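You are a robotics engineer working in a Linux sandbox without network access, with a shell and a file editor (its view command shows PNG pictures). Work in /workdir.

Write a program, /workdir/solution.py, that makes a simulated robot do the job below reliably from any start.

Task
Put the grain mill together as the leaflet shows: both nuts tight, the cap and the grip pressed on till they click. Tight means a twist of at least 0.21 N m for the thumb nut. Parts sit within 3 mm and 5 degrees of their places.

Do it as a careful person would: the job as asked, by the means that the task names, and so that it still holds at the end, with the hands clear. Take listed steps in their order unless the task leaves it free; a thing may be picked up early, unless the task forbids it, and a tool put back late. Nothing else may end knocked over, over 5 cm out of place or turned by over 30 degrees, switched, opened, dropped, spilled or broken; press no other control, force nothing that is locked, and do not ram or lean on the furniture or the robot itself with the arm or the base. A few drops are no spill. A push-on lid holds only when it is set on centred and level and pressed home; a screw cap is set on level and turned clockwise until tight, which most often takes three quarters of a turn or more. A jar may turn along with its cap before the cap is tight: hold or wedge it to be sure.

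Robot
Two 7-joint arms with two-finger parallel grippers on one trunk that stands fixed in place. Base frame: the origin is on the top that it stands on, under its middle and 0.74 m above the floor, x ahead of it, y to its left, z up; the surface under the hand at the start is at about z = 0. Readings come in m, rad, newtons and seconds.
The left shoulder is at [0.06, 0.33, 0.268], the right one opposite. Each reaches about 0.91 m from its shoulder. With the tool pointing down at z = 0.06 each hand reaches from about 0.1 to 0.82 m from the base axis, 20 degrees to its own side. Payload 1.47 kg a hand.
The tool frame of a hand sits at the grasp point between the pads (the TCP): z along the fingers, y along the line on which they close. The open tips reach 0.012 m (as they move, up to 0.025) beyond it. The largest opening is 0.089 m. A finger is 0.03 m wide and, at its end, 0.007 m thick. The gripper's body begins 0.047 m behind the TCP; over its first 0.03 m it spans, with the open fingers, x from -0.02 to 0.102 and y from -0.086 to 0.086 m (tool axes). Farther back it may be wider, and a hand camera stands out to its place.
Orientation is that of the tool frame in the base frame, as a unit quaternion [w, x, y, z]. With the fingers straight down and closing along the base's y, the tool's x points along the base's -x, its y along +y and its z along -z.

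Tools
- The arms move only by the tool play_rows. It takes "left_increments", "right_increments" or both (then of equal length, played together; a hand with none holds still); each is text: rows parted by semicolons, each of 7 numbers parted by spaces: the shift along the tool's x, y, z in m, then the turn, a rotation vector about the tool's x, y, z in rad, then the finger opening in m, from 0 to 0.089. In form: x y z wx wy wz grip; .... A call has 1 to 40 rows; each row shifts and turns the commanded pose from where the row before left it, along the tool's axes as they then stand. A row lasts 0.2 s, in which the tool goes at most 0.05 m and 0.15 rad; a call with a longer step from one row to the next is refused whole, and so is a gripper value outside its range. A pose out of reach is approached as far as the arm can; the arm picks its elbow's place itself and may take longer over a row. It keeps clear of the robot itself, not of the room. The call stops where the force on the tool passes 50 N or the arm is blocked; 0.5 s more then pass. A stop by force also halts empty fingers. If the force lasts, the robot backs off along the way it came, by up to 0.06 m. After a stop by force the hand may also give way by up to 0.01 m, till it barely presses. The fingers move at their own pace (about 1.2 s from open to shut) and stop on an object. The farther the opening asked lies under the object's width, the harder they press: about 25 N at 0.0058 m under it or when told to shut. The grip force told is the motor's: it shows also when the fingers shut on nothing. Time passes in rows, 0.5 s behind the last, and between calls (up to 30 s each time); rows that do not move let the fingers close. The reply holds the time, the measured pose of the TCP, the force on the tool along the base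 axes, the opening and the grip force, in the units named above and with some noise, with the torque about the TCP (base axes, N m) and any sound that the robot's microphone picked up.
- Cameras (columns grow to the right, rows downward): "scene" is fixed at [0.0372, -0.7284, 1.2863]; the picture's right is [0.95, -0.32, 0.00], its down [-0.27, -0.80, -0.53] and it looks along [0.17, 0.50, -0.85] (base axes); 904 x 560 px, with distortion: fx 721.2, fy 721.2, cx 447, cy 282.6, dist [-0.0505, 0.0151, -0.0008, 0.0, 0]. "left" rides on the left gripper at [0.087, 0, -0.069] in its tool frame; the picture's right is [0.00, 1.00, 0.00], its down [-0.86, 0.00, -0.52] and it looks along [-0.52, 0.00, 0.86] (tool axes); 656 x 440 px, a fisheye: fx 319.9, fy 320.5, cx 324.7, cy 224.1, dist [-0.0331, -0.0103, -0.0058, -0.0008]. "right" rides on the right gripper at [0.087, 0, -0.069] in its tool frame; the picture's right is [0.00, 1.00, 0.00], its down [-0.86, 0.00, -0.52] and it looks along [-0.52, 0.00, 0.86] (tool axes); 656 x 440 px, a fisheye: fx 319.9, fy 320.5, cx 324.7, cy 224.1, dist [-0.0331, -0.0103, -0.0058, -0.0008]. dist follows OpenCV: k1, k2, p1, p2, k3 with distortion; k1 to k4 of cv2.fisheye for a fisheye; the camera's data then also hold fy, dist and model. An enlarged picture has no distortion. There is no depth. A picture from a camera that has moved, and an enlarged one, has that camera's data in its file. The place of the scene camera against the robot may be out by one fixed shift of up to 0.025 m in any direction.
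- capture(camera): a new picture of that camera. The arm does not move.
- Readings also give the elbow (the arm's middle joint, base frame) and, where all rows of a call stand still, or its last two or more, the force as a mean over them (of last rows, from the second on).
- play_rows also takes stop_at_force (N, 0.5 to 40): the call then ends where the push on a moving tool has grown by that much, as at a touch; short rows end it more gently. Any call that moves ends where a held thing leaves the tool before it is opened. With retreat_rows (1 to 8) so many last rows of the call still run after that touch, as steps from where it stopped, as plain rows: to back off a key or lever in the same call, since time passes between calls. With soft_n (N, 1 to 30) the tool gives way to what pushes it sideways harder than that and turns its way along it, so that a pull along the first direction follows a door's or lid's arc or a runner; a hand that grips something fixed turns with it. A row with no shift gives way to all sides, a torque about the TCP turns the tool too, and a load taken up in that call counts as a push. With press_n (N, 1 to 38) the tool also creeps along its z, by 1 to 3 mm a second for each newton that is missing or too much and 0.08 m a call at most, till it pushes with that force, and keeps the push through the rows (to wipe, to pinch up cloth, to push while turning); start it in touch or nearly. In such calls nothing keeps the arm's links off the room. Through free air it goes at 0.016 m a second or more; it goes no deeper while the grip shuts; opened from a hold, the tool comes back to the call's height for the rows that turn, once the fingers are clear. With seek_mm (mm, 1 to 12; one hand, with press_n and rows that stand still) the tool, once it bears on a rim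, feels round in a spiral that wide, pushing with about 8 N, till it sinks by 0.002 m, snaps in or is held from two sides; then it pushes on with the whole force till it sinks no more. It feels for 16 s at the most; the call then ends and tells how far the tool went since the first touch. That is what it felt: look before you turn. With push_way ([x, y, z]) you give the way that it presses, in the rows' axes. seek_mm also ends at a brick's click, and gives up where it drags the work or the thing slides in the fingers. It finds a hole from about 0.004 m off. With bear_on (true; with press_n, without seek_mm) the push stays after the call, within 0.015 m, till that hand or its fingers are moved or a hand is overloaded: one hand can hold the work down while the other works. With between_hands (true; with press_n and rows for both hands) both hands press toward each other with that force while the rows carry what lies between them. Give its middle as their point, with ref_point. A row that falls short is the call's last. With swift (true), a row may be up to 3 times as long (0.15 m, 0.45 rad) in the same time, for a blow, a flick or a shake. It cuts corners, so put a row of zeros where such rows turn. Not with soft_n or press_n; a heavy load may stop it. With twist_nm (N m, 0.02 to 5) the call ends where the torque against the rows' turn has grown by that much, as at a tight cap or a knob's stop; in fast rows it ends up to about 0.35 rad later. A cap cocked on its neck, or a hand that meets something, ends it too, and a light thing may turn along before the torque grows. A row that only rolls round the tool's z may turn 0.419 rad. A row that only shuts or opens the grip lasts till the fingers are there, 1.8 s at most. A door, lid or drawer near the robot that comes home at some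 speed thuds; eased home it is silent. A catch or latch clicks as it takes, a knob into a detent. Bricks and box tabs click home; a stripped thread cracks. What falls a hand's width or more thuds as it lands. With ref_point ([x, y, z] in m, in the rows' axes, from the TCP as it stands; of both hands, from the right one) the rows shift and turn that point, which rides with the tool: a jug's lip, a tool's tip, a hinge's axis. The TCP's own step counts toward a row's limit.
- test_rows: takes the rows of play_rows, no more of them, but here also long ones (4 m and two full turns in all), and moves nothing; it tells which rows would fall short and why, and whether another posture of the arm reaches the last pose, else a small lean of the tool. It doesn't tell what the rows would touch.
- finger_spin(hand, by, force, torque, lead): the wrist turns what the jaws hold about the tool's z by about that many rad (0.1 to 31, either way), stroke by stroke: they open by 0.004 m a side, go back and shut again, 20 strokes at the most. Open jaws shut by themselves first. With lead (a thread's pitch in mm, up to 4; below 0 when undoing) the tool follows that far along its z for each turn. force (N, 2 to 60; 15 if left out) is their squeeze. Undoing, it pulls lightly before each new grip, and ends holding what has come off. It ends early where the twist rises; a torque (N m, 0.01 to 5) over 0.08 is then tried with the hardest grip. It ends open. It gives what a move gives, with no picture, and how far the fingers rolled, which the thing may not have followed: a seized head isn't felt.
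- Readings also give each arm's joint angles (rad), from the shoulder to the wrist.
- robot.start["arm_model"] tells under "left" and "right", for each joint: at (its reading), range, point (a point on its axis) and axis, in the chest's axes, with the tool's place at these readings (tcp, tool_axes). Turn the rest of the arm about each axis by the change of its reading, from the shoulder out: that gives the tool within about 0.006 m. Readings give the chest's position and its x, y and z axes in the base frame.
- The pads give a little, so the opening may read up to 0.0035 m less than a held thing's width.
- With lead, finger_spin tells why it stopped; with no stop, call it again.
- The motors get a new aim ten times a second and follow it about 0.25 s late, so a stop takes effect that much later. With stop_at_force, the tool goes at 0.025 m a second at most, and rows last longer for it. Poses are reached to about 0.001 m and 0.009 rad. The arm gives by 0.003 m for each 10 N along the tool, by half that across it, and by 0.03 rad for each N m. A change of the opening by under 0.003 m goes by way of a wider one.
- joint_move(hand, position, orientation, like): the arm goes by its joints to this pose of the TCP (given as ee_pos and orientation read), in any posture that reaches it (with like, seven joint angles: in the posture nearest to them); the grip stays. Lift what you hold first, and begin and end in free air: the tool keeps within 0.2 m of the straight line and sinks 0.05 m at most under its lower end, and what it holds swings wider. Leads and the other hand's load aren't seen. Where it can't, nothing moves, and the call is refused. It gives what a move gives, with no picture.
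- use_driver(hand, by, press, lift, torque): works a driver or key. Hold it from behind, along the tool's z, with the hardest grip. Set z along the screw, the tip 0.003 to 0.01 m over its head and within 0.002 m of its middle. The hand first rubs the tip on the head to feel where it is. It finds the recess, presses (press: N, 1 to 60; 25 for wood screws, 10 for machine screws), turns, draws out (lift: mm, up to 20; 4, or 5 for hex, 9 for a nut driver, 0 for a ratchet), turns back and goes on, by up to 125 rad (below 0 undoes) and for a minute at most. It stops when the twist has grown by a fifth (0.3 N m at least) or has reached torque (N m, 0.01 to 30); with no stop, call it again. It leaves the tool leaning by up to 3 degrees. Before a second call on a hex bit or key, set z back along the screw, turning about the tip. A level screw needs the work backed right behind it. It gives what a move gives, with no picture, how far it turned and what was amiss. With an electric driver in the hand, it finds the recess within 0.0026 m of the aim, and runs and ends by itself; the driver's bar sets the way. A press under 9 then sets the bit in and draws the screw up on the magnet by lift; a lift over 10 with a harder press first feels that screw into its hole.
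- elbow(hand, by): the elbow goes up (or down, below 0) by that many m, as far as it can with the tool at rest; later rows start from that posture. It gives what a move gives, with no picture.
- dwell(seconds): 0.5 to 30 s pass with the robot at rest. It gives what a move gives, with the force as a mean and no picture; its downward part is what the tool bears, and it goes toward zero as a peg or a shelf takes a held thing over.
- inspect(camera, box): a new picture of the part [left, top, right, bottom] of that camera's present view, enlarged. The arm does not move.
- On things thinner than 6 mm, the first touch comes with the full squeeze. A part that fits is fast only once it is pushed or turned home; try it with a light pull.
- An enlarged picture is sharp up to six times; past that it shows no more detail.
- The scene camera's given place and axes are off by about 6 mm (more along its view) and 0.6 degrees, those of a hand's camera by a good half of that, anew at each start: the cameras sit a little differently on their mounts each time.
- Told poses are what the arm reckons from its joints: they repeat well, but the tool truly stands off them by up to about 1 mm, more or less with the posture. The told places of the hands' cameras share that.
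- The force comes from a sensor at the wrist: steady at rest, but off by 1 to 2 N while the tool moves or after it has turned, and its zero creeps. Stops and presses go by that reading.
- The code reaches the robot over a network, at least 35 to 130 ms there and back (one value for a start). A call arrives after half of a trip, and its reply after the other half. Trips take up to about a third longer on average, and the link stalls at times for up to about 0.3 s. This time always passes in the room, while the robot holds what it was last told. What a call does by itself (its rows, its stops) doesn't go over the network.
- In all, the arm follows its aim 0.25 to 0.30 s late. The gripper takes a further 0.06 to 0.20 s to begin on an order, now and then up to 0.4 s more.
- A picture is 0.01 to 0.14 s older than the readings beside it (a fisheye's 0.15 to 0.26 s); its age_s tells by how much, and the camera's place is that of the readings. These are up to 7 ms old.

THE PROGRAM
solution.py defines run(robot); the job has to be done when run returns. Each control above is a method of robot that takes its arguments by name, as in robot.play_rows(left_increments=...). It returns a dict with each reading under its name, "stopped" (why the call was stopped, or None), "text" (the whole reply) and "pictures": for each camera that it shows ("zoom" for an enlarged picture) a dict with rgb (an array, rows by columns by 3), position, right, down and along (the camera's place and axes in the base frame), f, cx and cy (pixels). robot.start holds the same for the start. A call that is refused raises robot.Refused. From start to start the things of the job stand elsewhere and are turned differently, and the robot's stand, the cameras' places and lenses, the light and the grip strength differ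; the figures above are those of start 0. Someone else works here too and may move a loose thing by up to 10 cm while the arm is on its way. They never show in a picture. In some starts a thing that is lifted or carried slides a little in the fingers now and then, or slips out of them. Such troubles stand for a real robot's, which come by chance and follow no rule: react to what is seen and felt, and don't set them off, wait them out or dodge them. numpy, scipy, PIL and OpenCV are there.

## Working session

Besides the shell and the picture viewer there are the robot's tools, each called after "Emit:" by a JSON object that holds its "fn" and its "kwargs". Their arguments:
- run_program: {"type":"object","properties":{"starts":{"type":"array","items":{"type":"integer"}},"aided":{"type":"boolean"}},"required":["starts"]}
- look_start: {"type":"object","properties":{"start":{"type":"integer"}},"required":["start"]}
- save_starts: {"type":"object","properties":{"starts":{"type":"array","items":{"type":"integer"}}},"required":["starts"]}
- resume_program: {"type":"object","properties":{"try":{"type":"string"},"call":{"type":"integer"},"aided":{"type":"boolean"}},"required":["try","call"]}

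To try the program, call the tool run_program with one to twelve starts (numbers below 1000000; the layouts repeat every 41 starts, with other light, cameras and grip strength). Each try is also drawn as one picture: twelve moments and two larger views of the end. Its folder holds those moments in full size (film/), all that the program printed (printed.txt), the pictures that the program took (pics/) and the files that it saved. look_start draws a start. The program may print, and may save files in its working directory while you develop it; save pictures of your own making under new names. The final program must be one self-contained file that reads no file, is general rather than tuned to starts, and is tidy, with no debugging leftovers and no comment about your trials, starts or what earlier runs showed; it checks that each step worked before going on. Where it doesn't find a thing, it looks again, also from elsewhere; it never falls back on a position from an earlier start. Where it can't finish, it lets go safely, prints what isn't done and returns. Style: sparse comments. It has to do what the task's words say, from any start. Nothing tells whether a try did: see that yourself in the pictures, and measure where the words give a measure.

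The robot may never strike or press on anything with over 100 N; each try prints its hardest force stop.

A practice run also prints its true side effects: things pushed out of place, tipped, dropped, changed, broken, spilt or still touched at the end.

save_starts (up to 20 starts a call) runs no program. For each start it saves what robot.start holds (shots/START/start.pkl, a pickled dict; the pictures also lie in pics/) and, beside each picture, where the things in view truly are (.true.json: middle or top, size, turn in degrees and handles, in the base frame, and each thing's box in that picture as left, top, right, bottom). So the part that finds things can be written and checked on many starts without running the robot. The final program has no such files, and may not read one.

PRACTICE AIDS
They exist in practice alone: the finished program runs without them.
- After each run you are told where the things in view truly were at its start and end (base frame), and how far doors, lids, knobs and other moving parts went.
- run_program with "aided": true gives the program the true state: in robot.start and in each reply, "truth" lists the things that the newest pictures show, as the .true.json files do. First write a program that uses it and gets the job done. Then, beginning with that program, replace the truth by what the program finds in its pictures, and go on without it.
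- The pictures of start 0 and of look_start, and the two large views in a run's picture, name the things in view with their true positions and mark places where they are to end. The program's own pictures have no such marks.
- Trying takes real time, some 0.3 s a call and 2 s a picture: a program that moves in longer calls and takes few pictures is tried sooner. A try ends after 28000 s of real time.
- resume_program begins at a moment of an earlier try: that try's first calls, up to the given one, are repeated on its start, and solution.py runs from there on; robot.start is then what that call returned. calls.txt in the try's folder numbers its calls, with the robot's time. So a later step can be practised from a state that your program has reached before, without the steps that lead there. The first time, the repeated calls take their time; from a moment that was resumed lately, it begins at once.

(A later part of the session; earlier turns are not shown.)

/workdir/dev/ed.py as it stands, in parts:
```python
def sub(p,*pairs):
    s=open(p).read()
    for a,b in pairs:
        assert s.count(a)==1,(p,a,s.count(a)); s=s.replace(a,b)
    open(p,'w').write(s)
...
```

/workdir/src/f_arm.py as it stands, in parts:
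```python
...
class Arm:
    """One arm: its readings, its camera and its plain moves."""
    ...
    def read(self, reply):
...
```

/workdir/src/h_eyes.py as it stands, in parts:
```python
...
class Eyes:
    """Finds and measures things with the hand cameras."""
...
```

```bash
cd /workdir && cat src/h_eyes.py
```

```text
# ---------------------------------------------------------------- finding things

RACK_PLACES = {'spindle': [shift(-85, 0, 10)], 'pillar': [shift(0, 0, 8), shift(75, 0, 8)],
               'bridge bar': [shift(0, 60, 20)]}
LIKELY, SURE = 0.35, 0.58  # scores of a fit: the share of a part's edges that the picture shows


class Eyes:
    """Finds and measures things with the hand cameras."""

    def __init__(self, room):
        self.room = room

    def find_mill(self):
        room, mill = self.room, self.room.mill
        views = [View(arm.lens, arm) for arm in room.arms]
        for x, arm in itertools.product((330, 230, 430, None), room.arms):
            guesses = [search(view, mill, [mill.lying(300, 0, yaw) for yaw in range(-98, -81, 4)], 250, 2.5, 1)[0]
                       for view in views]
            score, guess = best_of(guesses)
            if score > 0.5:
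                mill.pose = best_of([fit([view], mill.shape, guess, (9, 9, 0, 0, 0, 2), 3) for view in views])[1]
                return self.find_surroundings(views)
            if x:
                room.travel(cheapest(room.stances(arm, [[hand_at((x, 130 * arm.sign, 400))]])))
                views.append(arm.capture())
        raise Trouble('the base of the mill was not found')

    def find_surroundings(self, views):
        """The two walls show as dark lines at the table's edge, the leaflet by its white margin."""
        room, origin = self.room, self.room.mill.pose[:3, 3]
        for axis, (out, along) in enumerate(itertools.permutations(np.eye(3)[:2])):
            line = np.arange(50, 400, 15)[:, None] * along
            offsets = origin + np.arange(330, 750, 4)[:, None] * out
            foot = contrast(views, np.vstack([line + 25 * out, line - 25 * out]), np.vstack([line, line]), offsets)[1]
            room.corner[axis] = foot[axis] - 15
            room.fixtures.append((Shape().box((0, 500), both(1500), (0, 1500)),
                                  shift(*room.corner[axis] * out) @ turn(z=90 * axis)))
        margins = [Shape().frame((-grow, 305 + grow), both(214 + grow), 0, 12).points for grow in (-4, 7)]
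        offsets = origin + corners(np.arange(120, 290, 5), np.arange(-420, -40, 5), (0,))
        stands = [turn(z=yaw) @ turn(y=-59) for yaw in range(-12, 13, 3)]
        _, foot, stand = best_of([(*contrast(views, *(apply(stand, m) for m in margins), offsets), stand)
                                  for stand in stands])
        room.fixtures.append((Shape().box((0, 315), both(224), (-150, 5)), shift(*foot) @ stand))

    def calibrate(self, arm):
        """Finds how the camera sits on the hand, from views of the mill's base from four sides."""
        room, mill = self.room, self.room.mill
        deck, views = apply(mill.pose, (0, 0, DECK)), []
        for yaw, tilt in ((45, 0), (135, 0), (225, 0), (315, 0), (0, 32)):
            hands = [(hand_at(deck, yaw + more, tilt), abs(more) / 15) for more in range(-45, 46, 15)]
            legs = [[hand @ shift(z=-back) for back in (230, 170)] for hand, _ in hands]
            costs = [cost + room.crowding(leg, OPEN, room.obstacles()) for leg, (_, cost) in zip(legs, hands)]
            with contextlib.suppress(Trouble):
                stance = cheapest(room.stances(arm, legs, costs))
                views.append(room.go(stance).zoom(deck + (0, 0, 30), 130))
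                if yaw in (135, 315):
                    arm.move(stance.leg[1])
                    views.append(arm.zoom(deck + (0, 0, 30), 130))
        self.align(arm, views)

    def align(self, arm, views):
        mill, seen = self.room.mill, []
        level = mill.lying(*mill.pose[:2, 3], heading(mill.pose))
        for view in views:
            guess = search(view, mill, [mill.pose @ turn(z=a) for a in (-1.5, 0, 1.5)], 25, 1.2, 1)[0][1]
            score, pose = fit([view], mill.shape, guess, (5, 5, 4, 1, 1, 2), 2)
            if score > 0.4:
                seen.append((view, inv(view.camera) @ pose))
        marks = corners(both(60), both(40), (DECK, 150))
        spread = (5, 5, 9, 0.6, 0.6, 0.6, 9, 9, 0.3, 0.03, 0.03, 2)

        def misses(v):
            gaps = [apply(view.tool @ MOUNT @ twist(v[:6]) @ local, marks) - apply(level @ twist(v[6:]), marks)
                    for view, local in seen]
            return np.r_[np.ravel(gaps), v / spread]

        def model(v):
            mount, base = MOUNT @ twist(rough[:6] + v[:6]), level @ twist(rough[6:] + v[6:12])
            return [inv(view.tool @ twist(w) @ mount) @ base for view, w in zip(views, v[12:].reshape(-1, 6))]

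        if len(seen) < 4:
            raise Trouble(f'the {arm.side} camera could not be calibrated')
        rough = least_squares(misses, np.zeros(12), loss='soft_l1').x
        arm.mount = MOUNT @ twist(rough[:6])
        sights = [(view, *view.edges(mill.shape, level @ twist(rough[6:]))) for view in views]
        play = [np.repeat((0.15, 0.03), 3) * (1 if lean(view.tool) > 170 else 3) for view in views]
        values = rough + adjust(sights, model, np.r_[spread, np.ravel(play)], narrowing(1))[0][:12]
        arm.mount, mill.pose = MOUNT @ twist(values[:6]), level @ twist(values[6:])
        arm.base = mill.pose

    def look_at(self, point, distance=300.0, side=None):
        """Brings a hand over the point, the camera toward side if one is asked for."""
        room, obstacles, stances = self.room, self.room.obstacles(), []
        legs, costs = [], []
        for yaw, tilt in itertools.product(range(0, 360, 30), (0, -15, -35, 15)):
            hand = hand_at(point, yaw, tilt) @ shift(z=-distance)
            ray = np.linspace(apply(hand, MOUNT[:3, 3]), point, 20)[:-4]
            cost = room.crowding([hand], OPEN, obstacles) + abs(tilt + 5) / 15
            cost += 5 * (distances(ray, obstacles, 9).min() < 8) + (abs(wrap(yaw - side)) / 30 if side else 0)
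            legs.append([hand])
            costs.append(cost)
        for arm in room.arms:
            stances += [s for s in room.stances(arm, legs, costs) if s.cost < np.inf]
        for stance in sorted(stances, key=lambda s: s.cost + 0.4 * norm(s.q - s.arm.q))[:3]:
            with contextlib.suppress(Trouble):
                return room.go(stance)
        raise Trouble('no hand can look there')

    def judge(self, view, part, guess, width=1.0):
        """Fits a part that lies loose. Gives a score and its pose."""
        tip, pivot = 1.0 if part.name in RACK_PLACES or part.strayed else 0.1, guess
        spread = (3, 3, 0.4 + part.strayed, tip, tip, 9 * bool(part.period))
        if lean(guess) > 5:
            spread, pivot = (5, 5, 2, 3, 3, 9), shift(*part.focus(guess))
        score, pose = fit([view], part.shape, guess, spread, width, pivot, self.room.obstacles(part))
        return score * (0.4 + 0.6 * view.colour_match(part, pose)), pose

    def examine(self, view, part, guess):
        """The best pose of the part near the guess, in any heading."""
        cell = float(np.clip(part.shape.radius / 45, 0.4, 1.2))
        guesses = search(view, part, part.spins(guess, 4 * cell), 10, cell)
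        return best_of([self.judge(view, part, pose, 2.5 * cell) for _, pose in guesses])

    def identify(self, arm, part, guess):
        """Takes a close look. A part that has strayed is tried in all the ways in which it can lie."""
        view, guesses = self.close_up(arm, part, guess, 18), [guess]
        if part.strayed and part.shape.radius < 60:
            middle = apply(guess, part.shape.middle)
            ray = (view.camera[:3, 3] - middle) / (view.camera[2, 3] - middle[2])
            for pose in (part.lying(0, 0, rest=rest) for rest in part.rests):
                own = apply(pose, part.shape.middle)
                guesses.append(shift(*middle + ray * (self.room.floor(middle) + own[2] - middle[2]) - own) @ pose)
        results = [self.examine(view, part, pose) for pose in guesses]
        return max(results, key=lambda r: (r[0] - LIKELY) * len(view.edges(part.shape, r[1])[0]) ** 0.5)

    def free(self, part, pose):
        """False where the part would stand inside something else."""
        others = self.room.obstacles(part, self.room.rack)
        core = part.shape.middle + 0.8 * (part.shape.cloud[::3] - part.shape.middle)
        return np.mean(distances(apply(pose, core), others, 1) < 0) < 0.25 or self.room.on_course(part, pose)

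    def in_sight(self, arm, point, *ignored):
        """False if the point is outside the camera's view or behind something."""
        camera, size = arm.pose @ arm.mount, np.array(arm.lens['rgb'].shape[1::-1])
        blockers = [*self.room.obstacles(*ignored), (gripper(round(arm.width)), arm.pose)]
        framed = (abs(project(arm.lens, apply(inv(camera), point)) - size / 2) < size / 2 - 15).all()
        return framed and distances(np.linspace(camera[:3, 3], point, 80)[12:], blockers, 1).min() > 0

    def hints(self, view, part, centre, reach):
        """Scores and poses of what looks like the part from afar."""
        room, hints = self.room, []
        cell = float(np.clip(part.shape.radius / 25, 1.4, 1.8 if part.strayed else 2.5))
        for rest in part.rests if part.strayed else part.rests[:1]:
            for level in (0, DECK) if part.strayed else (0,):
                poses = part.spins(shift(z=level) @ part.lying(*centre[:2], rest=rest), 3.5 * cell)
                for score, pose in search(view, part, poses, reach, cell):
                    step = room.floor(part.focus(pose)) - level if part.strayed else 0
                    if abs(step) < 10:
                        hints.append((score, shift(z=step) @ pose))
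        if part.strayed and part is next(other for other in room.parts if not other.fitted):
            hints += [(0.5, room.seat(part) @ shift(z=height)) for height in {0, *part.gates}]
        return hints + [(0.6, part.last)] * (part.last is not None)

    def scan(self, arm, centre, reach, wanted):
        """Searches round centre for those of the wanted things that have no pose."""
        view, doubts = arm.capture(), []
        hints = [(score, part, pose) for part in wanted if part.pose is None
                 for score, pose in self.hints(view, part, centre, reach) if score > 0.45]
        for _, part, guess in sorted(hints, key=lambda hint: -hint[0]):
            if part.pose is None and self.free(part, guess) and self.in_sight(arm, part.focus(guess), self.room.rack):
                score, pose = self.identify(arm, part, guess)
                if score > SURE and not part.strayed and self.free(part, pose):
                    self.settle(part, pose)
                elif score > LIKELY:
                    doubts.append((score, part, pose))
        for _, part, guess in sorted(doubts, key=lambda doubt: -doubt[0])[:len(wanted) + 3]:
            if part.pose is None and self.free(part, guess):
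                arm = self.look_at(apply(guess, part.shape.middle), 200 + part.shape.radius / 2)
                score, pose = self.identify(arm, part, guess)
                if score > (LIKELY + SURE) / 2 and self.free(part, pose):
                    self.settle(part, pose)

    def settle(self, thing, pose):
        thing.pose = pose
        if thing is self.room.rack:
            for name, places in RACK_PLACES.items():
                for part, place in zip((p for p in self.room.parts if p.name == name), places):
                    part.pose = part.pose if part.fitted else pose @ place

    def survey(self, wanted, first=()):
        """Looks over the table, spot by spot and then again from other sides, till all wanted things are found."""
        x, y = self.room.mill.pose[:2, 3]
        spots = [(x + dx, y + dy) for dx, dy in ((20, -280), (-170, -160), (170, -40), (-170, 130), (10, 330),
                                                 (210, 250), (-180, 430), (-150, -450), (140, -450), (240, 450))]
        for side, distance in ((None, 340), (180, 280), (90, 280), (360, 280)):
            for spot in (*first, *spots):
                if all(part.pose is not None for part in wanted):
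                    return
                with contextlib.suppress(Trouble):
                    self.scan(self.look_at((*spot[:2], 0), distance, side), spot, 190, wanted)

    def explore(self):
        room = self.room
        self.find_mill()
        for arm in room.arms:
            self.calibrate(arm)
        self.survey([room.rack, *(part for part in room.parts if part.name not in RACK_PLACES)])

    def review(self, spot):
        """Checks the loose parts round the spot, and searches for all that are missing."""
        room = self.room
        arm = self.look_at((*spot[:2], 0))
        for part in room.loose():
            if norm(part.pose[:2, 3] - spot[:2]) < 190 and self.in_sight(arm, part.focus(part.pose), part):
                try:
                    self.track(arm, part)
                except Lost:
                    part.lose()
        missing = [part for part in room.parts if part.pose is None]
        if missing:
            self.scan(arm, spot, 190, missing)
            self.survey(missing, [part.last[:3, 3] for part in missing if part.last is not None])

    def close_up(self, arm, part, pose, margin=10.0):
        return arm.zoom(apply(pose, part.shape.middle), 1.1 * part.shape.radius + margin)

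    def track(self, arm, part, earlier=None):
        """Measures a loose part anew, as it may have been moved. An earlier view helps with its height."""
        view = self.close_up(arm, part, part.pose, 15)
        results = [self.judge(view, part, part.pose, 1.5)]
        if results[0][0] < 0.6:
            results += [self.judge(view, part, shift(*way) @ part.pose, 1.5) for way in ring(2.5, 0, n=6)]
            results.append(self.examine(view, part, part.pose))
        score, pose = best_of(results)
        if score < LIKELY:
            raise Lost('it is no longer where it was')
        if earlier and (part.strayed or lean(pose) > 5):
            middle = apply(pose, part.shape.middle)
            starts = [shift(*far * unit(view.camera[:3, 3] - middle)) @ pose for far in range(-9, 13, 3)]
            joint, better = best_of([fit([earlier, view], part.shape, start, (3, 3, 3, 3, 3, 3), 1.5, shift(*middle),
                                         self.room.obstacles(part)) for start in starts])
            pose = better if joint > 0.8 * score else pose
        part.pose = part.nearest(pose, part.pose)
        return view

    def sight_load(self, arm):
        """Measures how the part sits in the fingers: it may have slid down or swung round the pads."""
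        part, results = arm.load, []
        view = self.close_up(arm, part, arm.pose @ arm.hold)
        pads = arm.pose @ shift(z=12)
        step = min(4.0, np.degrees(2.5 / norm(apply(arm.hold, part.shape.hull), axis=1).max()))
        for drop, swing in itertools.product((0, 3, 6, 9), (0, -1, 1, -2, 2)):
            start = shift(z=-drop) @ pads @ turn(y=swing * step) @ shift(z=-12) @ arm.hold
            score, pose = fit([view], part.shape, start, (0.7, 0.3, 0.7, 0.3, 1.5, 1.0), 1.2, pads)
            results.append((score - 0.03 * bool(drop) - 0.015 * abs(swing), pose))
        score, pose = best_of(results)
        if score > LIKELY:
            arm.hold = inv(arm.pose) @ pose
        return score

    def sight_mill(self, arm, views):
        """Measures where the mill, with all that is on it, stands by this arm's present reckoning."""
        room, mill = self.room, self.room.mill
        score, pose = fit(views, mill.shape, arm.base, (0.7, 0.7, 0.5, 0.05, 0.05, 0.2), 1.2,
                          arm.base @ shift(z=DECK), room.obstacles(mill))
        change = (pose if score > LIKELY + 0.05 else arm.base) @ inv(mill.pose)
        for thing in room.assembly():
            thing.pose = change @ thing.pose
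        return score

    def sight_fitted(self, part, views, spread=(0.5, 0.5, 1.5, 1.5, 1.5, 3)):
        spread = np.multiply(spread, (1, 1, 1, 1, 1, bool(part.period)))
        tilts = [np.eye(4)] + [turn(*way) for way in ring(1.1, 0, n=6) if part.name == 'spindle']
        score, pose = best_of([fit(views, part.shape, part.pose @ tilt, spread, 1.2, part.pose,
                                   self.room.obstacles(part)) for tilt in tilts])
        if score > LIKELY:
            part.pose = pose
        return score
```

```bash
cd /workdir && cat src/i_job.py
```

```text
# ---------------------------------------------------------------- the job

ON_SPINDLE = ('runner stone', 'feed worm', 'bridge bar', 'crank', 'spindle cap')
KEYED = ('runner stone', 'feed worm', 'crank')
DRAWER_OUT, DRAWER_HALF = 123, 70  # how far the drawer stands out before the slot, and when it is let go
PITCH, STROKE = 1.25, 170          # of the nuts' thread, and of the hand that turns them
TRIES = 8


def picking_legs(hand, part, pose):
    hang = hand[2, 3] - part.bottom(pose)
    if part.name in RACK_PLACES:
        nears = [shift(z=45) @ hand]
    else:
        nears = [hand @ shift(z=-back) for back in ((45,) if lean(hand) > 165 else (45, 140))]
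    return [[raised(near, CRUISE - 15 + hang), near, hand] for near in nears]


def fitting_legs(hand, part, pose):
    if part.name == 'meal drawer':
        ways = [[shift(45 * side, -DRAWER_OUT, 230), shift(45 * side, -DRAWER_OUT - 3, 20),
                 shift(3 * side, -DRAWER_OUT - abs(side), 0.8) @ turn(z=3 * side), shift(0, -DRAWER_HALF, 0.8)]
                for side in (0, -1, 1)]
        return [[pose @ step @ inv(pose) @ hand for step in way] for way in ways]
    near = shift(z=part.gates[0] + 28) @ hand
    strokes = [hand @ turn(z=STROKE * k / 2) for k in (-1, 0, 1, 0)] * (part.name == 'thumb nut')
    return [[raised(shift(z=45) @ near, CRUISE - 15 + hand[2, 3] - pose[2, 3]), near, hand, *strokes]]


class Job:
    def __init__(self, robot):
        self.room = Room(robot)
        self.eyes = Eyes(self.room)

    def options(self, part, grasps, poses, make_legs):
        """For each arm and grasp, the best stance for the part at any of the poses."""
        room, obstacles, best = self.room, self.room.obstacles(part), {}
        mates = room.assembly() if room.on_course(part, poses[0]) else [room.rack] * (part.name in RACK_PLACES)
        cases = [(grasp, leg) for grasp in grasps for pose in poses for leg in make_legs(pose @ grasp.pose, part, pose)]
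        costs = np.array([grasp.cost + room.crowding(leg, grasp.opening, obstacles) for grasp, leg in cases])
        for i in np.flatnonzero(costs < np.inf):
            grasp, leg = cases[i]
            costs[i] += room.scraping(leg, apply(inv(grasp.pose), part.shape.cloud[::2]), room.obstacles(part, *mates))
            costs[i] += norm(leg[1][:2, 3] - leg[2][:2, 3]) / 60
        for arm in room.arms * bool(cases):
            for (grasp, _), stance in zip(cases, room.stances(arm, [leg for _, leg in cases], costs)):
                if stance.cost < getattr(best.get((arm, grasp)), 'cost', np.inf):
                    best[arm, grasp] = stance
        return best

    def placings(self, part, grasps, make_legs=fitting_legs):
        return self.options(part, grasps, part.alike(self.room.seat(part)), make_legs)

    def plan(self, part, pose):
        """The grasp and the two stances with which one hand takes the part from pose and fits it, or None."""
        grasps = part.grasps
        if not upright(pose):
            grasps = [grasp for grasp in part.turnings(pose) if part.name == 'spindle' and upright(grasp.rest)]
        picks, places = self.options(part, grasps, part.alike(pose), picking_legs), self.placings(part, grasps)
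        plans = [(key[1], picks[key], places[key]) for key in picks if key in places]
        return min(plans, key=lambda plan: plan[1].cost + plan[2].cost, default=None)

    def workable(self, part, pose):
        if upright(pose) or part.name == 'spindle':
            return self.plan(part, pose)
        tipping = [grasp for grasp in part.turnings(pose) if not grasp.cost]
        return self.options(part, tipping, part.alike(pose), picking_legs)

    def free_spot(self, part, arm, grasp, choosy=True):
        """A stance for setting the part down where a hand can go on with it, or None."""
        room = self.room
        front, left = room.corner
        spots = corners(np.arange(130, front - 130, 35), np.arange(left - 1080, left - 130, 35), (4,))
        space = distances(spots, [*room.obstacles(part), self.drawer_way()], 150) - part.shape.radius
        strain = abs(norm(spots[:, :2] - arm.chain.shoulder[:2], axis=1) - 380)
        order = np.argsort(ramp(strain, 60, 200) + ramp(space, 90, 20))
        fingers = apply(part.lying(0, 0, rest=grasp.rest) @ grasp.pose, gripper(grasp.opening).hull)
        lift = shift(z=np.clip(1 - fingers[:, 2].min(), 0, 6))
        for x, y, _ in spots[order][space[order] > 20][:24:3]:
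            poses = [lift @ part.lying(x, y, yaw, grasp.rest) for yaw in range(0, 360, 20)]
            stance = self.options(part, [grasp], poses, picking_legs).get((arm, grasp))
            if stance and (not choosy or self.workable(part, inv(lift) @ stance.leg[-1] @ inv(grasp.pose))):
                return stance

    def drawer_way(self):
        drawer = self.room.parts[0]
        return Shape().box(both(65), (-80 if drawer.fitted else -215, -65), (0, 60)), self.room.mill.pose

    def move_aside(self, part):
        """Puts the part on a better spot, nearer to upright if it has fallen over. False if no hand can take it."""
        grasps = [*part.grasps, *part.holds] if upright(part.pose) else part.turnings(part.pose)
        if part.name == 'spindle':
            grasps = [grasp for grasp in grasps if grasp.rest is not None and not upright(grasp.rest)]
        picks = self.options(part, grasps, part.alike(part.pose), picking_legs)
        for (arm, grasp), start in sorted(picks.items(), key=lambda pick: pick[1].cost)[:12]:
            goal = self.free_spot(part, arm, grasp)
            if goal:
                self.pick(part, grasp, start)
                self.set_down(goal)
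                return True
        return False

    def make_room(self, part):
        """Moves the part, or else the nearest of its neighbours."""
        cloud = apply(part.pose, part.shape.cloud)
        gaps = {other: distances(cloud, [(other.shape, other.pose)], 99).min() for other in self.room.loose()}
        neighbours = sorted((other for other in gaps if gaps[other] < 90 and other is not part), key=gaps.get)
        if not any(map(self.move_aside, (part, *neighbours))):
            raise Trouble('no hand can take it')

    def set_down(self, stance):
        arm, part = self.room.go(stance), stance.arm.load
        self.eyes.sight_load(arm)
        pose = stance.leg[-1] @ inv(arm.grasp.pose)
        hand = pose @ inv(arm.hold)
        arm.move(shift(z=30) @ stance.leg[1])
        arm.move(stance.leg[1], shift(z=5) @ hand, shift(z=-3) @ hand, step=(5, 5, 1), stop_at_force=4)
        if norm(arm.pose[:3, 3] - hand[:3, 3]) > 6:
            self.room.dead_ends.append(stance)
            raise Lost('something lies on the spot that was meant for it')
        self.release(arm)
        part.pose = shift(z=-part.bottom(pose)) @ pose
        arm.retreat()

    def take(self, part, grasp, stance):
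        """Comes down to the part, looking at it twice, and grips it."""
        room, arm = self.room, self.room.go(stance)
        top, near, planned = stance.leg
        part.pose, approach, view = part.nearest(part.pose, planned @ inv(grasp.pose)), inv(planned) @ near, None
        with contextlib.suppress(Lost):
            view = self.eyes.track(arm, part)
        hand = part.pose @ grasp.pose
        if room.crowding([top, hand @ approach, hand], grasp.opening, room.obstacles(part)) == np.inf:
            room.dead_ends.append(stance)
            raise Trouble('the hand cannot get at it')
        if norm(rotvec(inv(planned) @ hand)) < 20:
            arm.grip = grasp.opening
            arm.move(hand @ approach)
            self.eyes.track(arm, part, view)
        hand = part.pose @ grasp.pose
        if norm(rotvec(inv(planned) @ hand)) >= 20:
            raise Trouble('it has been turned')
        if not arm.move(hand @ shift(*6 * unit(approach[:3, 3])), hand, step=(5, 1.5), stop_at_force=6):
            if norm(arm.pose[:3, 3] - hand[:3, 3]) > 3:
                room.dead_ends.append(stance)
                raise Lost('the fingers met something on their way to it')
            arm.move(shift(z=1) @ arm.aim)
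        arm.set_grip(grasp.width - 12)
        if not -4.2 < arm.width - grasp.width < 3:
            room.dead_ends.append(stance)
            raise Lost('the fingers did not close on it')
        part.last = part.pose
        arm.load, arm.grasp, arm.hold, arm.clamp = part, grasp, inv(grasp.pose), arm.width

    def pick(self, part, grasp, stance):
        self.take(part, grasp, stance)
        top, near, hand = stance.leg
        stance.arm.move(stance.arm.aim @ inv(hand) @ near, top, step=(8, 35))

    def release(self, arm):
        arm.load = None
        arm.set_grip(arm.clamp + 12)
        arm.move(arm.aim @ shift(z=-45), step=10)

    def course(self, part, seat):
        """Gives the part's pose at each height over its seat, to suit how its mate stands."""
        room, aside, twisted = self.room, np.zeros(3), 0.0
        if part.name in ON_SPINDLE:
            spindle = room.part('spindle').pose
            aside = (apply(spindle, (0, 0, 159)) - seat[:3, 3]) * (1, 1, 0)
            twisted = wrap(heading(spindle) - heading(seat), 90) * (part.name in KEYED)
        if part.name == 'crank grip':
            seat = shift(*apply(room.part('crank').pose, (75, 0, 43)) - (0, 0, 17) - seat[:3, 3]) @ seat
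        return lambda height: (shift(*aside * ramp(height - part.gates[0], -30, -12))
                               @ seat @ shift(z=height) @ turn(z=twisted))

    def line_up(self, part, stance):
        """Comes down to just over the mate, measuring it and the held part. Gives the part's course."""
        room, eyes, arm = self.room, self.eyes, stance.arm
        way_round = part.nearest(UPRIGHT, inv(room.seat(part)) @ stance.leg[-1] @ inv(arm.grasp.pose))
        mouth = apply(room.seat(part), (0, 0, part.gates[0] - 10))
        views = [arm.zoom(apply(room.mill.pose, (0, 0, 100)), 125)]
        mate = room.part('crank' if part.name == 'crank grip' else 'spindle')
        loose = part.name in (*ON_SPINDLE, 'crank grip')
        if loose:
            views.append(arm.zoom(mouth, 45))
        eyes.sight_load(arm)
        arm.move(room.seat(part) @ way_round @ shift(z=part.gates[0] + 28) @ inv(arm.hold))
        views.append(arm.zoom(mouth, 110 if part.shape.radius > 50 and not loose else 50))
        eyes.sight_mill(arm, views)
        if loose:
            eyes.sight_fitted(mate, views, (0.3, 0.3, 0.3, 0.7, 0.7, 2))
        eyes.sight_load(arm)
        return self.course(part, room.seat(part) @ way_round)

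    def sink(self, arm, part, course):
        """Lowers the part along its course till it touches. Gives its height over the seat."""
        heights = [max(-2, self.height(arm, course))]
        while heights[-1] > -2.5:
            slow = any(-3.5 < heights[-1] - gate < 6 for gate in (*part.gates, 0))
            heights.append(heights[-1] - (1.2 if slow else 4))
        arm.follow([course(h) @ inv(arm.hold) for h in heights[1:]], stop_at_force=5)
        return self.height(arm, course)

    def height(self, arm, course):
        return (arm.pose @ arm.hold)[2, 3] - course(0)[2, 3]

    def lower(self, arm, part, course, goal=1.5):
        """Works the part down over its mate till it is no higher than goal."""
        if self.sink(arm, part, course) < goal:
            return
        for attempt in range(0 if part.name == 'spindle' else 4):
            self.eyes.sight_load(arm)
            if attempt % 2 and part.period:
                swings = 5 * np.sin(np.linspace(0, 2 * np.pi, 17))
                arm.press(4, [arm.aim @ arm.hold @ turn(z=angle) @ inv(arm.hold) for angle in swings])
            elif self.height(arm, course) > goal:
                arm.press(8, seek_mm=3)
            if self.sink(arm, part, course) < goal + 1.5:
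                return
        for aside in np.vstack([np.zeros(3), ring(2, 0, n=6), ring(3.6, 0, n=10)]):
            arm.move(shift(z=4) @ arm.aim)
            self.eyes.sight_load(arm)
            arm.move(shift(*aside) @ course(self.height(arm, course)) @ inv(arm.hold), step=1, stop_at_force=8)
            if self.sink(arm, part, lambda height: shift(*aside) @ course(height)) < goal + 1.5:
                return
        raise Trouble('it does not go down to its seat')

    def insert(self, arm, part, course):
        self.lower(arm, part, course)
        self.release(arm)

    def slide_in(self, stance):
        """Sets the drawer on the apron and slides it half-way into its slot."""
        room, eyes, arm = self.room, self.eyes, stance.arm
        way = [inv(room.mill.pose) @ hand @ arm.hold for hand in stance.leg[1:]]
        eyes.sight_mill(arm, [arm.zoom(apply(room.mill.pose, (0, 0, 100)), 125)])
        eyes.sight_load(arm)
        arm.move(shift(z=55) @ room.mill.pose @ way[0] @ inv(arm.hold))
        eyes.sight_load(arm)
        over, mouth, inside = (room.mill.pose @ pose @ inv(arm.hold) for pose in way)
        if not arm.move(over, step=5, stop_at_force=6):
            raise Lost('something lies before the slot')
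        for aside, up in itertools.product((0, 1.8, -1.8), (0, -1.2, 1.2)):
            offset = shift(*aside * room.mill.pose[:2, 0], up)
            arm.move(offset @ mouth, step=3, stop_at_force=10)
            if arm.move(offset @ inside, step=3, stop_at_force=6):
                self.release(arm)
                return arm.retreat()
        raise Trouble('it does not go into the slot')

    def push_stances(self, drawer):
        """Ways to push the drawer home: by its tab, or with shut fingers against the tab's end."""
        room, seat = self.room, self.room.seat(drawer)
        pushes = leaning(0, 26, (0, -25, 25, -45, 45), (0, 180), 3, y=-83.6 - 7, inset=1)
        pushes += leaning(0, 20, (0,), both(90), y=-83.6 - 15) + leaning(7.8, 13, (0,), both(90), y=-82)
        starts = [seat @ shift(0, -DRAWER_HALF - 11 * (not push.width)) @ push.pose for push in pushes]
        legs = [[raised(start, CRUISE), start, seat @ push.pose] for push, start in zip(pushes, starts)]
        costs = [push.cost + room.crowding(leg, push.opening, room.obstacles(drawer))
                 for push, leg in zip(pushes, legs)]
        return {stance: push for arm in room.arms for stance, push in zip(room.stances(arm, legs, costs), pushes)}

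    def push_home(self, drawer):
        room, seat, pushes = self.room, self.room.seat(drawer), self.push_stances(drawer)
        stance = cheapest(pushes)
        arm = room.go(stance)
        start, end = arm.base @ inv(room.mill.pose) @ stance.leg[1:]
        arm.grip = pushes[stance].opening * bool(pushes[stance].width)
        arm.move(shift(z=35) @ start)
        if not arm.move(start, step=5, stop_at_force=6):
            room.dead_ends.append(stance)
            raise Lost('the fingers met something on their way to its tab')
        arm.set_grip(0)
        unhindered = arm.move(*(shift(*far * seat[:3, 1]) @ end for far in (-9, 5)), step=(5, 1), stop_at_force=8)
        short = (end - arm.pose)[:3, 3] @ seat[:3, 1]
        arm.set_grip(pushes[stance].opening * bool(pushes[stance].width))
        arm.move(*(shift(*-8 * seat[:2, 1], up) @ arm.aim for up in (0, 45)), step=10)
        if unhindered or short > 9:
            raise Trouble('it did not go in to its stop')
        drawer.pose = seat
        self.confirm(arm, drawer, 2.5)

    def stroke(self, arm, part, course, sweep, step, torque):
        """Takes a new grip on the nut and turns it. True if its resistance rose to the torque."""
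        height = max(0, part.pose[2, 3] - course(0)[2, 3])
        middle = course(height) @ arm.grasp.pose
        arm.set_grip(arm.clamp + 8)
        arm.roll(-sweep / 2 - heading(inv(middle) @ arm.aim))
        arm.move(middle @ turn(z=-sweep / 2))
        arm.set_grip(arm.clamp - 8)
        resisted = not arm.roll(sweep, step, PITCH * (height > 0), twist_nm=torque)
        part.pose = course(height - PITCH * (heading(inv(middle) @ arm.pose) + sweep / 2) / 360)
        return resisted

    def screw_on(self, arm, part, course):
        self.lower(arm, part, course, part.gates[-1] + 1.5)
        part.pose, arm.load = course(min(self.height(arm, course), part.gates[-1])), None
        stroke, torque = functools.partial(self.stroke, arm, part, course), 0.3
        for count in range(1, 26):
            if not stroke(STROKE, 22, 0.15):
                continue
            if part.pose[2, 3] - course(0)[2, 3] < 4:
                if all(stroke(60, 1.5, torque) for _ in range(2)):
                    return self.release(arm)
                torque = max(0.24, torque - 0.02)
            elif stroke(60, 1.5, 0.15):
                for _ in range(count + 1):
                    stroke(-STROKE, 12, 1.0)
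                raise Trouble('it jams on the thread')
        raise Trouble('it does not get tight')

    def click_on(self, arm, part, course):
        """Sets the part on, then presses on its top with shut fingers till it snaps."""
        arm.heard = ''
        self.lower(arm, part, course, 5)
        over = arm.aim @ shift(z=-45)
        top = shift(*course(part.shape.high[2] + tip_reach(0))[:3, 3] - over[:3, 3]) @ over
        self.release(arm)
        arm.set_grip(0)
        arm.move(shift(z=7) @ top, shift(z=-3) @ top, step=(5, 1), stop_at_force=4)
        for force in (14, 22, 32):
            arm.press(force, [arm.aim] * 6)
            if 'snap' in arm.heard:
                self.snapped.add(part)
                break
        arm.move(over, step=10)
        arm.set_grip(OPEN)
        part.pose = course(0)
        if part not in self.snapped:
            raise Trouble('it does not click')

    def confirm(self, arm, part, tolerance=4.5):
        """Backs away and checks in pictures that the part sits in its place."""
        room, eyes, expected = self.room, self.eyes, part.pose
        views = [eyes.close_up(arm, part, expected)]
        arm.move(raised(shift(z=40) @ arm.aim, CRUISE))
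        arm.set_grip(OPEN)
        for side in (None, 180, 90, 270):
            arm = eyes.look_at(part.focus(expected), 200, side) if side else arm
            views.append(eyes.close_up(arm, part, expected))
            score = eyes.sight_fitted(part, views[-2:])
            off, part.pose = inv(room.seat(part)) @ part.pose, expected
            if score > LIKELY and norm(off[:3, 3]) < tolerance and lean(off) < 4:
                part.pose, part.fitted = room.seat(part) @ turn(z=heading(off)), True
                return
        raise Lost('it is not in its place')

    def fetch(self, part):
        """Takes the part up, moving things aside if need be. Gives the stance for fitting it."""
        arm = self.room.active
        if arm.load is part:
            return cheapest([stance for stance in self.placings(part, [arm.grasp]).values() if stance.arm is arm])
        for _ in range(5):
            plan = self.plan(part, part.pose)
            if plan:
                self.pick(part, *plan[:2])
                return plan[2]
            self.make_room(part)
        raise Trouble('no hand can take it to its place')

    def fit_drawer(self, drawer):
        room = self.room
        if not room.on_course(drawer, drawer.pose):
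            for part in room.loose():
                in_the_way = distances(apply(part.pose, part.shape.cloud), [self.drawer_way()], 1).min() < 0
                if in_the_way and part is not drawer:
                    self.move_aside(part)
            goal = self.fetch(drawer)
            room.go(goal)
            self.slide_in(goal)
        self.push_home(drawer)

    def fit_part(self, part):
        room = self.room
        if part.name == 'meal drawer':
            return self.fit_drawer(part)
        if part in room.loose() and room.on_course(part, part.pose):
            grasps = {stance: key[1] for key, stance in self.placings(part, part.grasps, picking_legs).items()}
            goal = cheapest(grasps)
            self.take(part, grasps[goal], goal)
            course = self.course(part, part.nearest(room.seat(part), part.pose))
        else:
            goal = self.fetch(part)
            room.go(goal)
            course = self.line_up(part, goal)
        methods = {'thumb nut': self.screw_on, 'spindle cap': self.click_on, 'crank grip': self.click_on}
        methods.get(part.name, self.insert)(goal.arm, part, course)
        self.confirm(goal.arm, part)

    def let_go(self, keep=None):
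        """Draws the working hand back and sets down what it holds."""
        room, arm = self.room, self.room.active
        if not arm.load:
            arm.set_grip(arm.width + 12)
        arm.retreat()
        part = arm.load
        if part and part is not keep:
            if part.name == 'spindle':
                socket = room.rack.pose @ RACK_PLACES['spindle'][0]
                spots = self.options(part, [arm.grasp], part.alike(socket), picking_legs).get((arm, arm.grasp)),
            else:
                spots = (self.free_spot(part, arm, arm.grasp, choosy) for choosy in (True, False))
            self.set_down(cheapest(itertools.islice(filter(None, spots), 1)))
        if not arm.load:
            arm.set_grip(OPEN)

    def recover(self, part, trouble):
        spot = self.room.active.pose[:3, 3]
        self.let_go(keep=part if part.name == 'spindle' else None)
        if isinstance(trouble, Lost) and not self.room.active.load:
            self.eyes.review(spot)

    def assemble(self):
        for part in self.room.parts:
            trouble = None
            for _ in range(TRIES):
                try:
                    if trouble:
                        self.recover(part, trouble)
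                    if part.pose is None:
                        raise Lost('it was not found')
                    self.fit_part(part)
                    break
                except Trouble as error:
                    trouble = error
            else:
                raise Trouble(f'{part.name}: {trouble}')


def run(robot):
    job = Job(robot)
    room = job.room
    try:
        job.eyes.explore()
        job.assemble()
    except (Trouble, robot.Refused) as trouble:
        print(f'Stopped ({trouble}). Not fitted:', ', '.join(part.name for part in room.parts if not part.fitted))
        with contextlib.suppress(Trouble, robot.Refused):
            job.let_go()
    with contextlib.suppress(Trouble):
        room.go(room.rest(room.active))
```

```bash
cd /workdir && cat dev/hooks.py dev/main_job.py dev/env.py dev/resume.py tmp/t8.py dev/ed.py
```

```text
# ================================================================ DEV HOOKS
import pickle as _pk, traceback as _tb, zlib as _zl, base64 as _b64
np.set_printoptions(precision=2, suppress=True, linewidth=220)
_D = dict(n=0, clock=0, views=[], truth={}, room=None)


def _log(*a):
    with open('log.txt', 'a') as f:
        print(f"[{_D['n']} {_D['clock']:.0f}s]", *a, file=f)


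def _p(T):
    return f"({T[0,3]:.2f} {T[1,3]:.2f} {T[2,3]:.2f} h{heading(T):.1f} l{lean(T):.1f})"


def _d(T):
    return f"{T[:3,3]} {rotvec(T)}"


class _Spy:
    def __init__(s, robot):
        s._r, s.start, s.Refused = robot, robot.start, robot.Refused

    def __getattr__(s, name):
        f = getattr(s._r, name)

        def call(**k):
            try:
                r = f(**k)
            except s.Refused as e:
                _log('REFUSED', name, str(e)[:300])
                raise
            _D['n'] += 1
            _D['clock'] = r.get('clock', _D['clock'])
            if r.get('truth'):
                _D['truth'] = r['truth']
            if name == 'test_rows':
                'short' in r['text'] and _log('  test', r['text'][:300])
                return r
            known = ('clock', 'left_', 'right_', 'chest', 'left joints allow', 'right joints allow', 'stops so far', 'hardest press')
            extra = [l for l in r['text'].split('\n') if not l.startswith(known)]
            if name not in ('inspect', 'capture') and (extra or r['stopped']):
                _log('  .', name, {a: b for a, b in k.items() if 'incr' not in a and a not in ('position', 'orientation', 'like', 'push_way')}, ' | '.join(extra)[:700], *((r[k['hand']+'_ee_pos'], r[k['hand']+'_grip_width'], r[k['hand']+'_ft_torque'], r[k['hand']+'_contact_force'], r['stopped'], ) if name == 'finger_spin' else ()))
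            return r
        return call


def _after(owner, name, fn):
    old = getattr(owner, name) if not isinstance(owner, dict) else owner[name]

    def new(*a, **k):
        r = old(*a, **k)
        fn(r, *a, **k)
        return r
    if isinstance(owner, dict):
        owner[name] = new
    else:
        setattr(owner, name, new)


def _state(room):
    return dict(things=[(t.pose, t.fitted) for t in (room.mill, room.rack, *room.parts)], more=[(t.last, t.strayed) for t in room.parts], active=room.arms.index(room.active), corner=room.corner,
                fixtures=[(s.low, s.high, p) for s, p in room.fixtures[3:]],
                arms=[dict(base=a.base, mount=a.mount, cast=a.cast, aim=a.aim, grip=a.grip, hold=a.hold, clamp=a.clamp, trail=list(a.trail), grasp=a.grasp and dict(a.grasp.__dict__), q=a.q, pose=a.pose, width=a.width,
                           load=room.parts.index(a.load) if a.load else None) for a in room.arms])


def _restore(room, st):
    for t, (p, f) in zip((room.mill, room.rack, *room.parts), st['things']):
        t.pose, t.fitted = p, f
    for t, (l, s) in zip(room.parts, st.get('more', ())):
        t.last, t.strayed = l, s
    room.corner, room.active = st['corner'], room.arms[st.get('active', 0)]
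    room.fixtures = room.fixtures[:3] + [(Shape().box(*zip(lo, hi)), p) for lo, hi, p in st['fixtures']]
    for a, d in zip(room.arms, st['arms']):
        a.__dict__.update(d)
        a.grasp = d.get('grasp') and Grasp(**d['grasp'])
        a.load = None if d['load'] is None else room.parts[d['load']]


def _on_view(r, v, picture, arm):
    v.n = _D['n']
    with open('views.pkl', 'ab') as f:
        _pk.dump(dict(n=v.n, side=arm.side, lens={k: x for k, x in picture.items() if k != 'rgb'}, truth=_D['truth'],
                      png=cv2.imencode('.png', picture['rgb'][:, :, ::-1])[1].tobytes(), state=_state(_D['room'])), f)


def _install():
    _after(Room, '__init__', lambda r, room, robot: _D.update(room=room))
    _after(View, '__init__', _on_view)
    _after(Arm, 'swing', lambda r, a, pose, q: _log('  swing', a.side, r, pose[:3, 3].round(), 'q', a.q, 'dq', abs(a.q - q).max().round(2)))
    _after(Eyes, 'align', lambda r, e, a, views: _log('align', a.side, len(views), _d(inv(MOUNT) @ a.mount), _p(e.room.mill.pose)))
    _after(Eyes, 'examine', lambda r, e, v, part, g: _log('examine', part.name, _p(g), f'{r[0]:.2f}', _p(r[1])))
    _after(Eyes, 'identify', lambda r, e, a, part, g: part.strayed and _log('identify', part.name, f'{r[0]:.2f}', _p(r[1])))
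    _after(Part, 'lose', lambda r, part: _log('LOSE', part.name))
    _after(Eyes, 'find_surroundings', lambda r, e, v: _log('room', _p(e.room.mill.pose), e.room.corner, _p(e.room.fixtures[-1][1])))
    M = lambda T: _d(inv(_D['room'].mill.pose) @ T)
    _after(Eyes, 'track', lambda r, e, a, part, *x: _log('track', part.name, _p(part.pose)))
    _after(Eyes, 'judge', lambda r, e, v, part, g, w=1: w == 1.5 and _log('  judge', part.name, f'{r[0]:.2f}', _d(inv(g) @ r[1])))
    _after(Eyes, 'sight_load', lambda r, e, a: _log('sight_load', f'{r:.2f}', _d(a.hold @ a.grasp.pose), 'w', round(a.width, 1)))
    _after(Eyes, 'sight_mill', lambda r, e, a, v: _log('sight_mill', f'{r:.2f}', _d(inv(a.base) @ e.room.mill.pose)))
    _after(Eyes, 'sight_fitted', lambda r, e, part, *a: _log('sight_fitted', part.name, f'{r:.2f}', M(part.pose)))
    def on_play(r, a, poses, **k):
        _log('  play', a.side, len(poses), {x: y for x, y in k.items() if x != 'push_way'}, r, 'at', a.pose[:3, 3], 'err', a.pose[:3, 3] - poses[-1][:3, 3], rotvec(a.pose @ inv(poses[-1])), 'F', a.force, 'w', round(a.width, 1),
             *(('part', M(a.pose @ a.hold)) if a.load else ()))
    _after(Arm, 'play', on_play)
    def on_plan(r, j, part, pose):
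        _log('PLAN', part.name, r and (r[1].arm.side, round(r[0].width), round(180 - lean(r[0].pose)), round(r[1].cost), round(r[2].cost), round(heading(r[1].leg[-1] @ DOWN)), round(heading(r[2].leg[-1] @ DOWN))))
    _after(Job, 'plan', on_plan)
    old_fit = Job.fit_part
    def fit_part(j, part):
        _log('=====', part.name)
        _pk.dump(_state(j.room), open(f"state_{_D['n']}.pkl", 'wb'))
        return old_fit(j, part)
    Job.fit_part = fit_part
    old_rec = Job.recover
    def recover(j, part, trouble):
        _log('TROUBLE', part.name, repr(trouble), [f.name for f in _tb.extract_tb(trouble.__traceback__) if f.name not in ('new', 'assemble', 'fit_part', '<genexpr>', 'follow')])
        _pk.dump(_state(j.room), open(f"state_{_D['n']}.pkl", 'wb'))
        return old_rec(j, part, trouble)
    Job.recover = recover


def run(robot):
    _install()
    spy = _Spy(robot)
    resume = globals().get('_RESUME')
    if resume:
        n, start, st = _pk.loads(_zl.decompress(_b64.b64decode(resume)))
        spy.start = dict(start, **{k: v for k, v in robot.start.items() if k != 'pictures'})
        _D['n'] = n
    _pk.dump(dict(spy.start), open('start.pkl', 'wb'))
    job = Job(spy)
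    t = time.time()
    try:
        if resume:
            _restore(job.room, st)
        else:
            job.eyes.explore()
        if '_experiment' in globals():
            return _experiment(job, spy)
        job.assemble()
        for arm in job.room.arms:
            job.room.travel(job.room.rest(arm))
    except Exception as e:
        _log(_tb.format_exc())
        print('FAIL', repr(e))
    print('END', round(time.time() - t), sum(p.fitted for p in job.room.parts))
import glob, pickle, sys, os, json
for _f in sorted(glob.glob('/workdir/src/*.py')): exec(compile(open(_f).read(),_f,'exec'))
np.set_printoptions(precision=2,suppress=True,linewidth=200)
sys.path.insert(0,'/workdir/tmp'); from tr import truth
class FakeRobot:
    def __init__(s,n): s.start=pickle.load(open(f'/workdir/shots/{n}/start.pkl','rb'))
exec(open('/workdir/dev/hooks.py').read())
class Rec:
    """A recorded run: rec.view(n) restores the room's state at picture n."""
    def __init__(s,d):
        s.d=d=glob.glob(f'/workdir/runs/{d}')[0]; s.v={}
        f=open(d+'/views.pkl','rb')
        while True:
            try: r=pickle.load(f); s.v[r['n']]=r
            except Exception: break
        rb=FakeRobot(0); rb.start=pickle.load(open(d+'/start.pkl','rb')); s.room=Room(rb); s.eyes=Eyes(s.room)
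    def view(s,n):
        r=s.v[n]; _restore(s.room,r['state']); a=s.room.arms[r['side']=='right']
        v=View(dict(r['lens'],rgb=cv2.imdecode(np.frombuffer(r['png'],np.uint8),1)[:,:,::-1]),a); v.n=n; return v
def draw(v,*items,label=''):
    im=v.lens['rgb'][:,:,::-1].copy()
    for (shape,pose,*b),c in zip(items,itertools.cycle([(0,255,0),(255,0,255),(255,255,0)])):
        for p in v.pixels(apply(pose,v.edges(shape,pose,*b)[0])): cv2.circle(im,tuple((p*16).astype(int).tolist()),20,c,-1,cv2.LINE_AA,4)
    cv2.putText(im,f'{v.n} {label}',(4,22),0,0.8,(0,255,255),2); return im
def sheet_of(ims,cols=4,size=400,out='/workdir/tmp/a.png'):
    ims=[cv2.resize(i,None,fx=size/max(i.shape),fy=size/max(i.shape),interpolation=cv2.INTER_AREA) for i in ims]
    H=max(i.shape[0] for i in ims); ims=[np.pad(i,((0,H-i.shape[0]),(0,size-i.shape[1]),(0,0))) for i in ims]
    while len(ims)%cols: ims.append(ims[0]*0)
    cv2.imwrite(out,np.vstack([np.hstack(ims[i:i+cols]) for i in range(0,len(ims),cols)]))
def true_job(s):
    rb=FakeRobot(s); job=Job(rb); room=job.room; job.eyes.find_mill(); T=truth(s); room.mill.pose=shift(2,1)@room.mill.pose
    for a in room.arms: a.base=room.mill.pose
    br=[t for t in T if t['name']=='bridge bar'][0]
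    job.eyes.settle(room.rack,shift(br['centre'][0]*1000,br['centre'][1]*1000)@turn(z=br['yaw'])@shift(0,-60))
    for t in T:
        p=[p for p in room.parts if p.name==t['name'] and p.pose is None]
        if p:
            p=p[0]; P=turn(z=t['yaw'])@turn(y=t['tilt']); c=np.multiply(t['centre'],1000)-apply(P,p.shape.middle); p.pose=shift(*c[:2],-apply(P,p.shape.hull)[:,2].min())@P
    return job
def top(room,label='',extra=()):
    im=np.full((600,800,3),235,np.uint8); px=lambda P:np.c_[400-P[:,1]*0.62,520-P[:,0]*0.62].round().astype(np.int32)
    items=[(s,p,'',(150,150,150)) for s,p in room.fixtures]+[(t.shape,t.pose,t.name.split()[-1] if 'stone' not in t.name[-5:] else t.name.split()[0],(200,120,40)) for t in (room.mill,room.rack,*room.parts) if t.pose is not None]+[(s,p,'',(0,0,255)) for s,p in extra]
    for s,p,n,c in items:
        for f in s.facets: cv2.polylines(im,[px(apply(p,f))],True,c,1)
    for s,p,n,c in items: cv2.putText(im,n,tuple(px(p[None,:3,3])[0].tolist()),0,0.6,(0,0,0),2)
    cv2.putText(im,label,(5,30),0,1,(0,0,200),2); return im
# resume.py RUN N [UPTO] -> tmp/resume.py
import sys,pickle,zlib,base64,glob
d=glob.glob(f'/workdir/runs/{sys.argv[1]}')[0]; n=int(sys.argv[2])
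start=pickle.load(open(d+'/start.pkl','rb')); start.pop('truth',None)
for p in start['pictures'].values(): p['rgb']=p['rgb']*0
b=base64.b64encode(zlib.compress(pickle.dumps((n,start,pickle.load(open(f'{d}/state_{n}.pkl','rb')))))).decode()
open('/workdir/tmp/resume.py','w').write(f'\n_RESUME = "{b}"\n'+(f'_UPTO={sys.argv[3]}\n' if len(sys.argv)>3 else ''))
exec(open('/workdir/dev/env.py').read())
N=[0]
def sw(self,pose,q): self.pose=self.aim=pose; self.q=q; N[0]+=1; return True
Arm.swing=sw
def pick(j,part,g,st):
    a=j.room.go(st); a.load,a.hold,a.width,a.grasp=part,inv(g.pose),g.width,g; j.note=f"[{st.arm.side[0]} w{g.width:.0f} t{180-lean(g.pose):.0f} {st.cost:.0f}]"
def down(j,st,g=None):
    g=st.arm.grasp
    a=j.room.go(st); a.load.pose=st.leg[-1]@inv(g.pose); a.load=None; a.width=OPEN
Job.pick=pick; Job.set_down=down
for s in map(int,sys.argv[1:]):
    job=true_job(s); room=job.room; o=[]; t=time.time(); N[0]=0
    for part in room.loose():
        if part is not room.parts[0] and distances(apply(part.pose,part.shape.cloud),[job.drawer_way()],5).min()<0:
            try: job.move_aside(part); o.append('clear '+part.name+job.note)
            except Trouble as e: o.append(f'clear {part.name} FAIL {e}')
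    for part in room.parts[:int(os.environ.get('N',16))]:
        if part.pose is not None:
          try:
            r=job.plan(part,part.pose)
            if not r:
                job.make_room(part); o.append(part.name.split()[-1]+job.note); r=job.plan(part,part.pose)
            if r[1].cost>8 or r[2].cost>12: o.append(f'{part.name} dear {r[1].cost:.0f} {r[2].cost:.0f}')
            pick(job,part,*r[:2]); down(job,r[2],r[0])
            if part is room.parts[0]: o.append(f'tab {cheapest(job.push_stances(part)).cost:.0f} {r[0].width}')
          except Trouble as e:
            o.append(f'{part.name} {part.pose[:2,3]} FAIL {e}')
            for a in room.arms: a.load=None
        part.pose=room.mill.pose@part.seat; part.fitted=True
    print(s,'|'.join(o),round(time.time()-t),N,flush=True)
def sub(p,*pairs):
    s=open(p).read()
    for a,b in pairs:
        assert s.count(a)==1,(p,a,s.count(a)); s=s.replace(a,b)
    open(p,'w').write(s)
def block(p,a,b,new):
    s=open(p).read(); i=s.index(a); j=s.index(b,i) if b else len(s); open(p,'w').write(s[:i]+new+s[j:])
```

```bash
cd /workdir && python - <<'E'
exec(open('dev/ed.py').read())
sub('src/i_job.py',("        self.eyes = Eyes(self.room)\n","        self.eyes = Eyes(self.room)\n        self.snapped = set()\n"))
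sub('tmp/t8.py',("Arm.swing=sw\n","Arm.swing=sw; Arm.reaches=lambda *a: True\n"))
E
export OMP_NUM_THREADS=1; (timeout 560 python tmp/t8.py 0 1 2 3 4 5 6 7 8 9 > tmp/o1.txt 2>&1 &) ; timeout 560 python tmp/t8.py 10 11 12 13 14 15 16 17 18 19 > tmp/o2.txt 2>&1; sleep 5; cat tmp/o1.txt tmp/o2.txt
```

```text
0 tab 0 80.5|case[l w76 t20 3]|nut[l w28 t20 7]|nut[l w28 t40 8]|crank[r w16 t20 6] 97 [54]
1 clear crank grip[l w28 t0 1]|tab 5 80.5|crank[r w8 t0 11] 63 [60]
2 clear spindle cap[l w22 t0 2]|tab 5 4.5|stone[l w58 t20 6]|thumb nut dear 8 5|crank[r w16 t36 8] 79 [53]
3 drawer[l w4 t0 2]|meal drawer dear 5 15|tab 11 4.5|stone[l w58 t40 5]|nut[r w28 t40 8]|cap[l w22 t20 7]|grip[l w28 t20 5] 144 [72]
4 clear thumb nut[r w28 t20 3]|clear crank[r w22 t0 1]|tab 0 80.5|cap[l w22 t20 5] 83 [50]
10 tab 7 80.5|nut[r w28 t40 5]|crank[r w16 t36 6]|grip[r w28 t40 7] 101 [55]
11 clear crank grip[l w28 t0 5]|tab 6 80.5|bush[r w22 t40 7]|case[r w76 t0 2]|stone case dear 10 1|nut[r w28 t40 5]|crank dear 9 1|cap[r w22 t40 12] 124 [63]
12 clear crank[r w8 t22 11]|tab 7 80.5|stone[r w58 t20 3]|stone[r w58 t35 4]|feed worm dear 8 6|nut[r w28 t20 2]|cap[r w22 t40 6] 116 [58]
13 clear bed stone[l w58 t0 2]|tab 3 80.5|crank[l w16 t40 11]|cap[r w22 t40 8]|grip[r w28 t40 7] 83 [55]
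14 clear thumb nut[l w28 t0 0]|tab 1 80.5|stone[r w58 t20 4]|nut[r w28 t20 8]|cap[l w22 t20 5] 106 [59]
```

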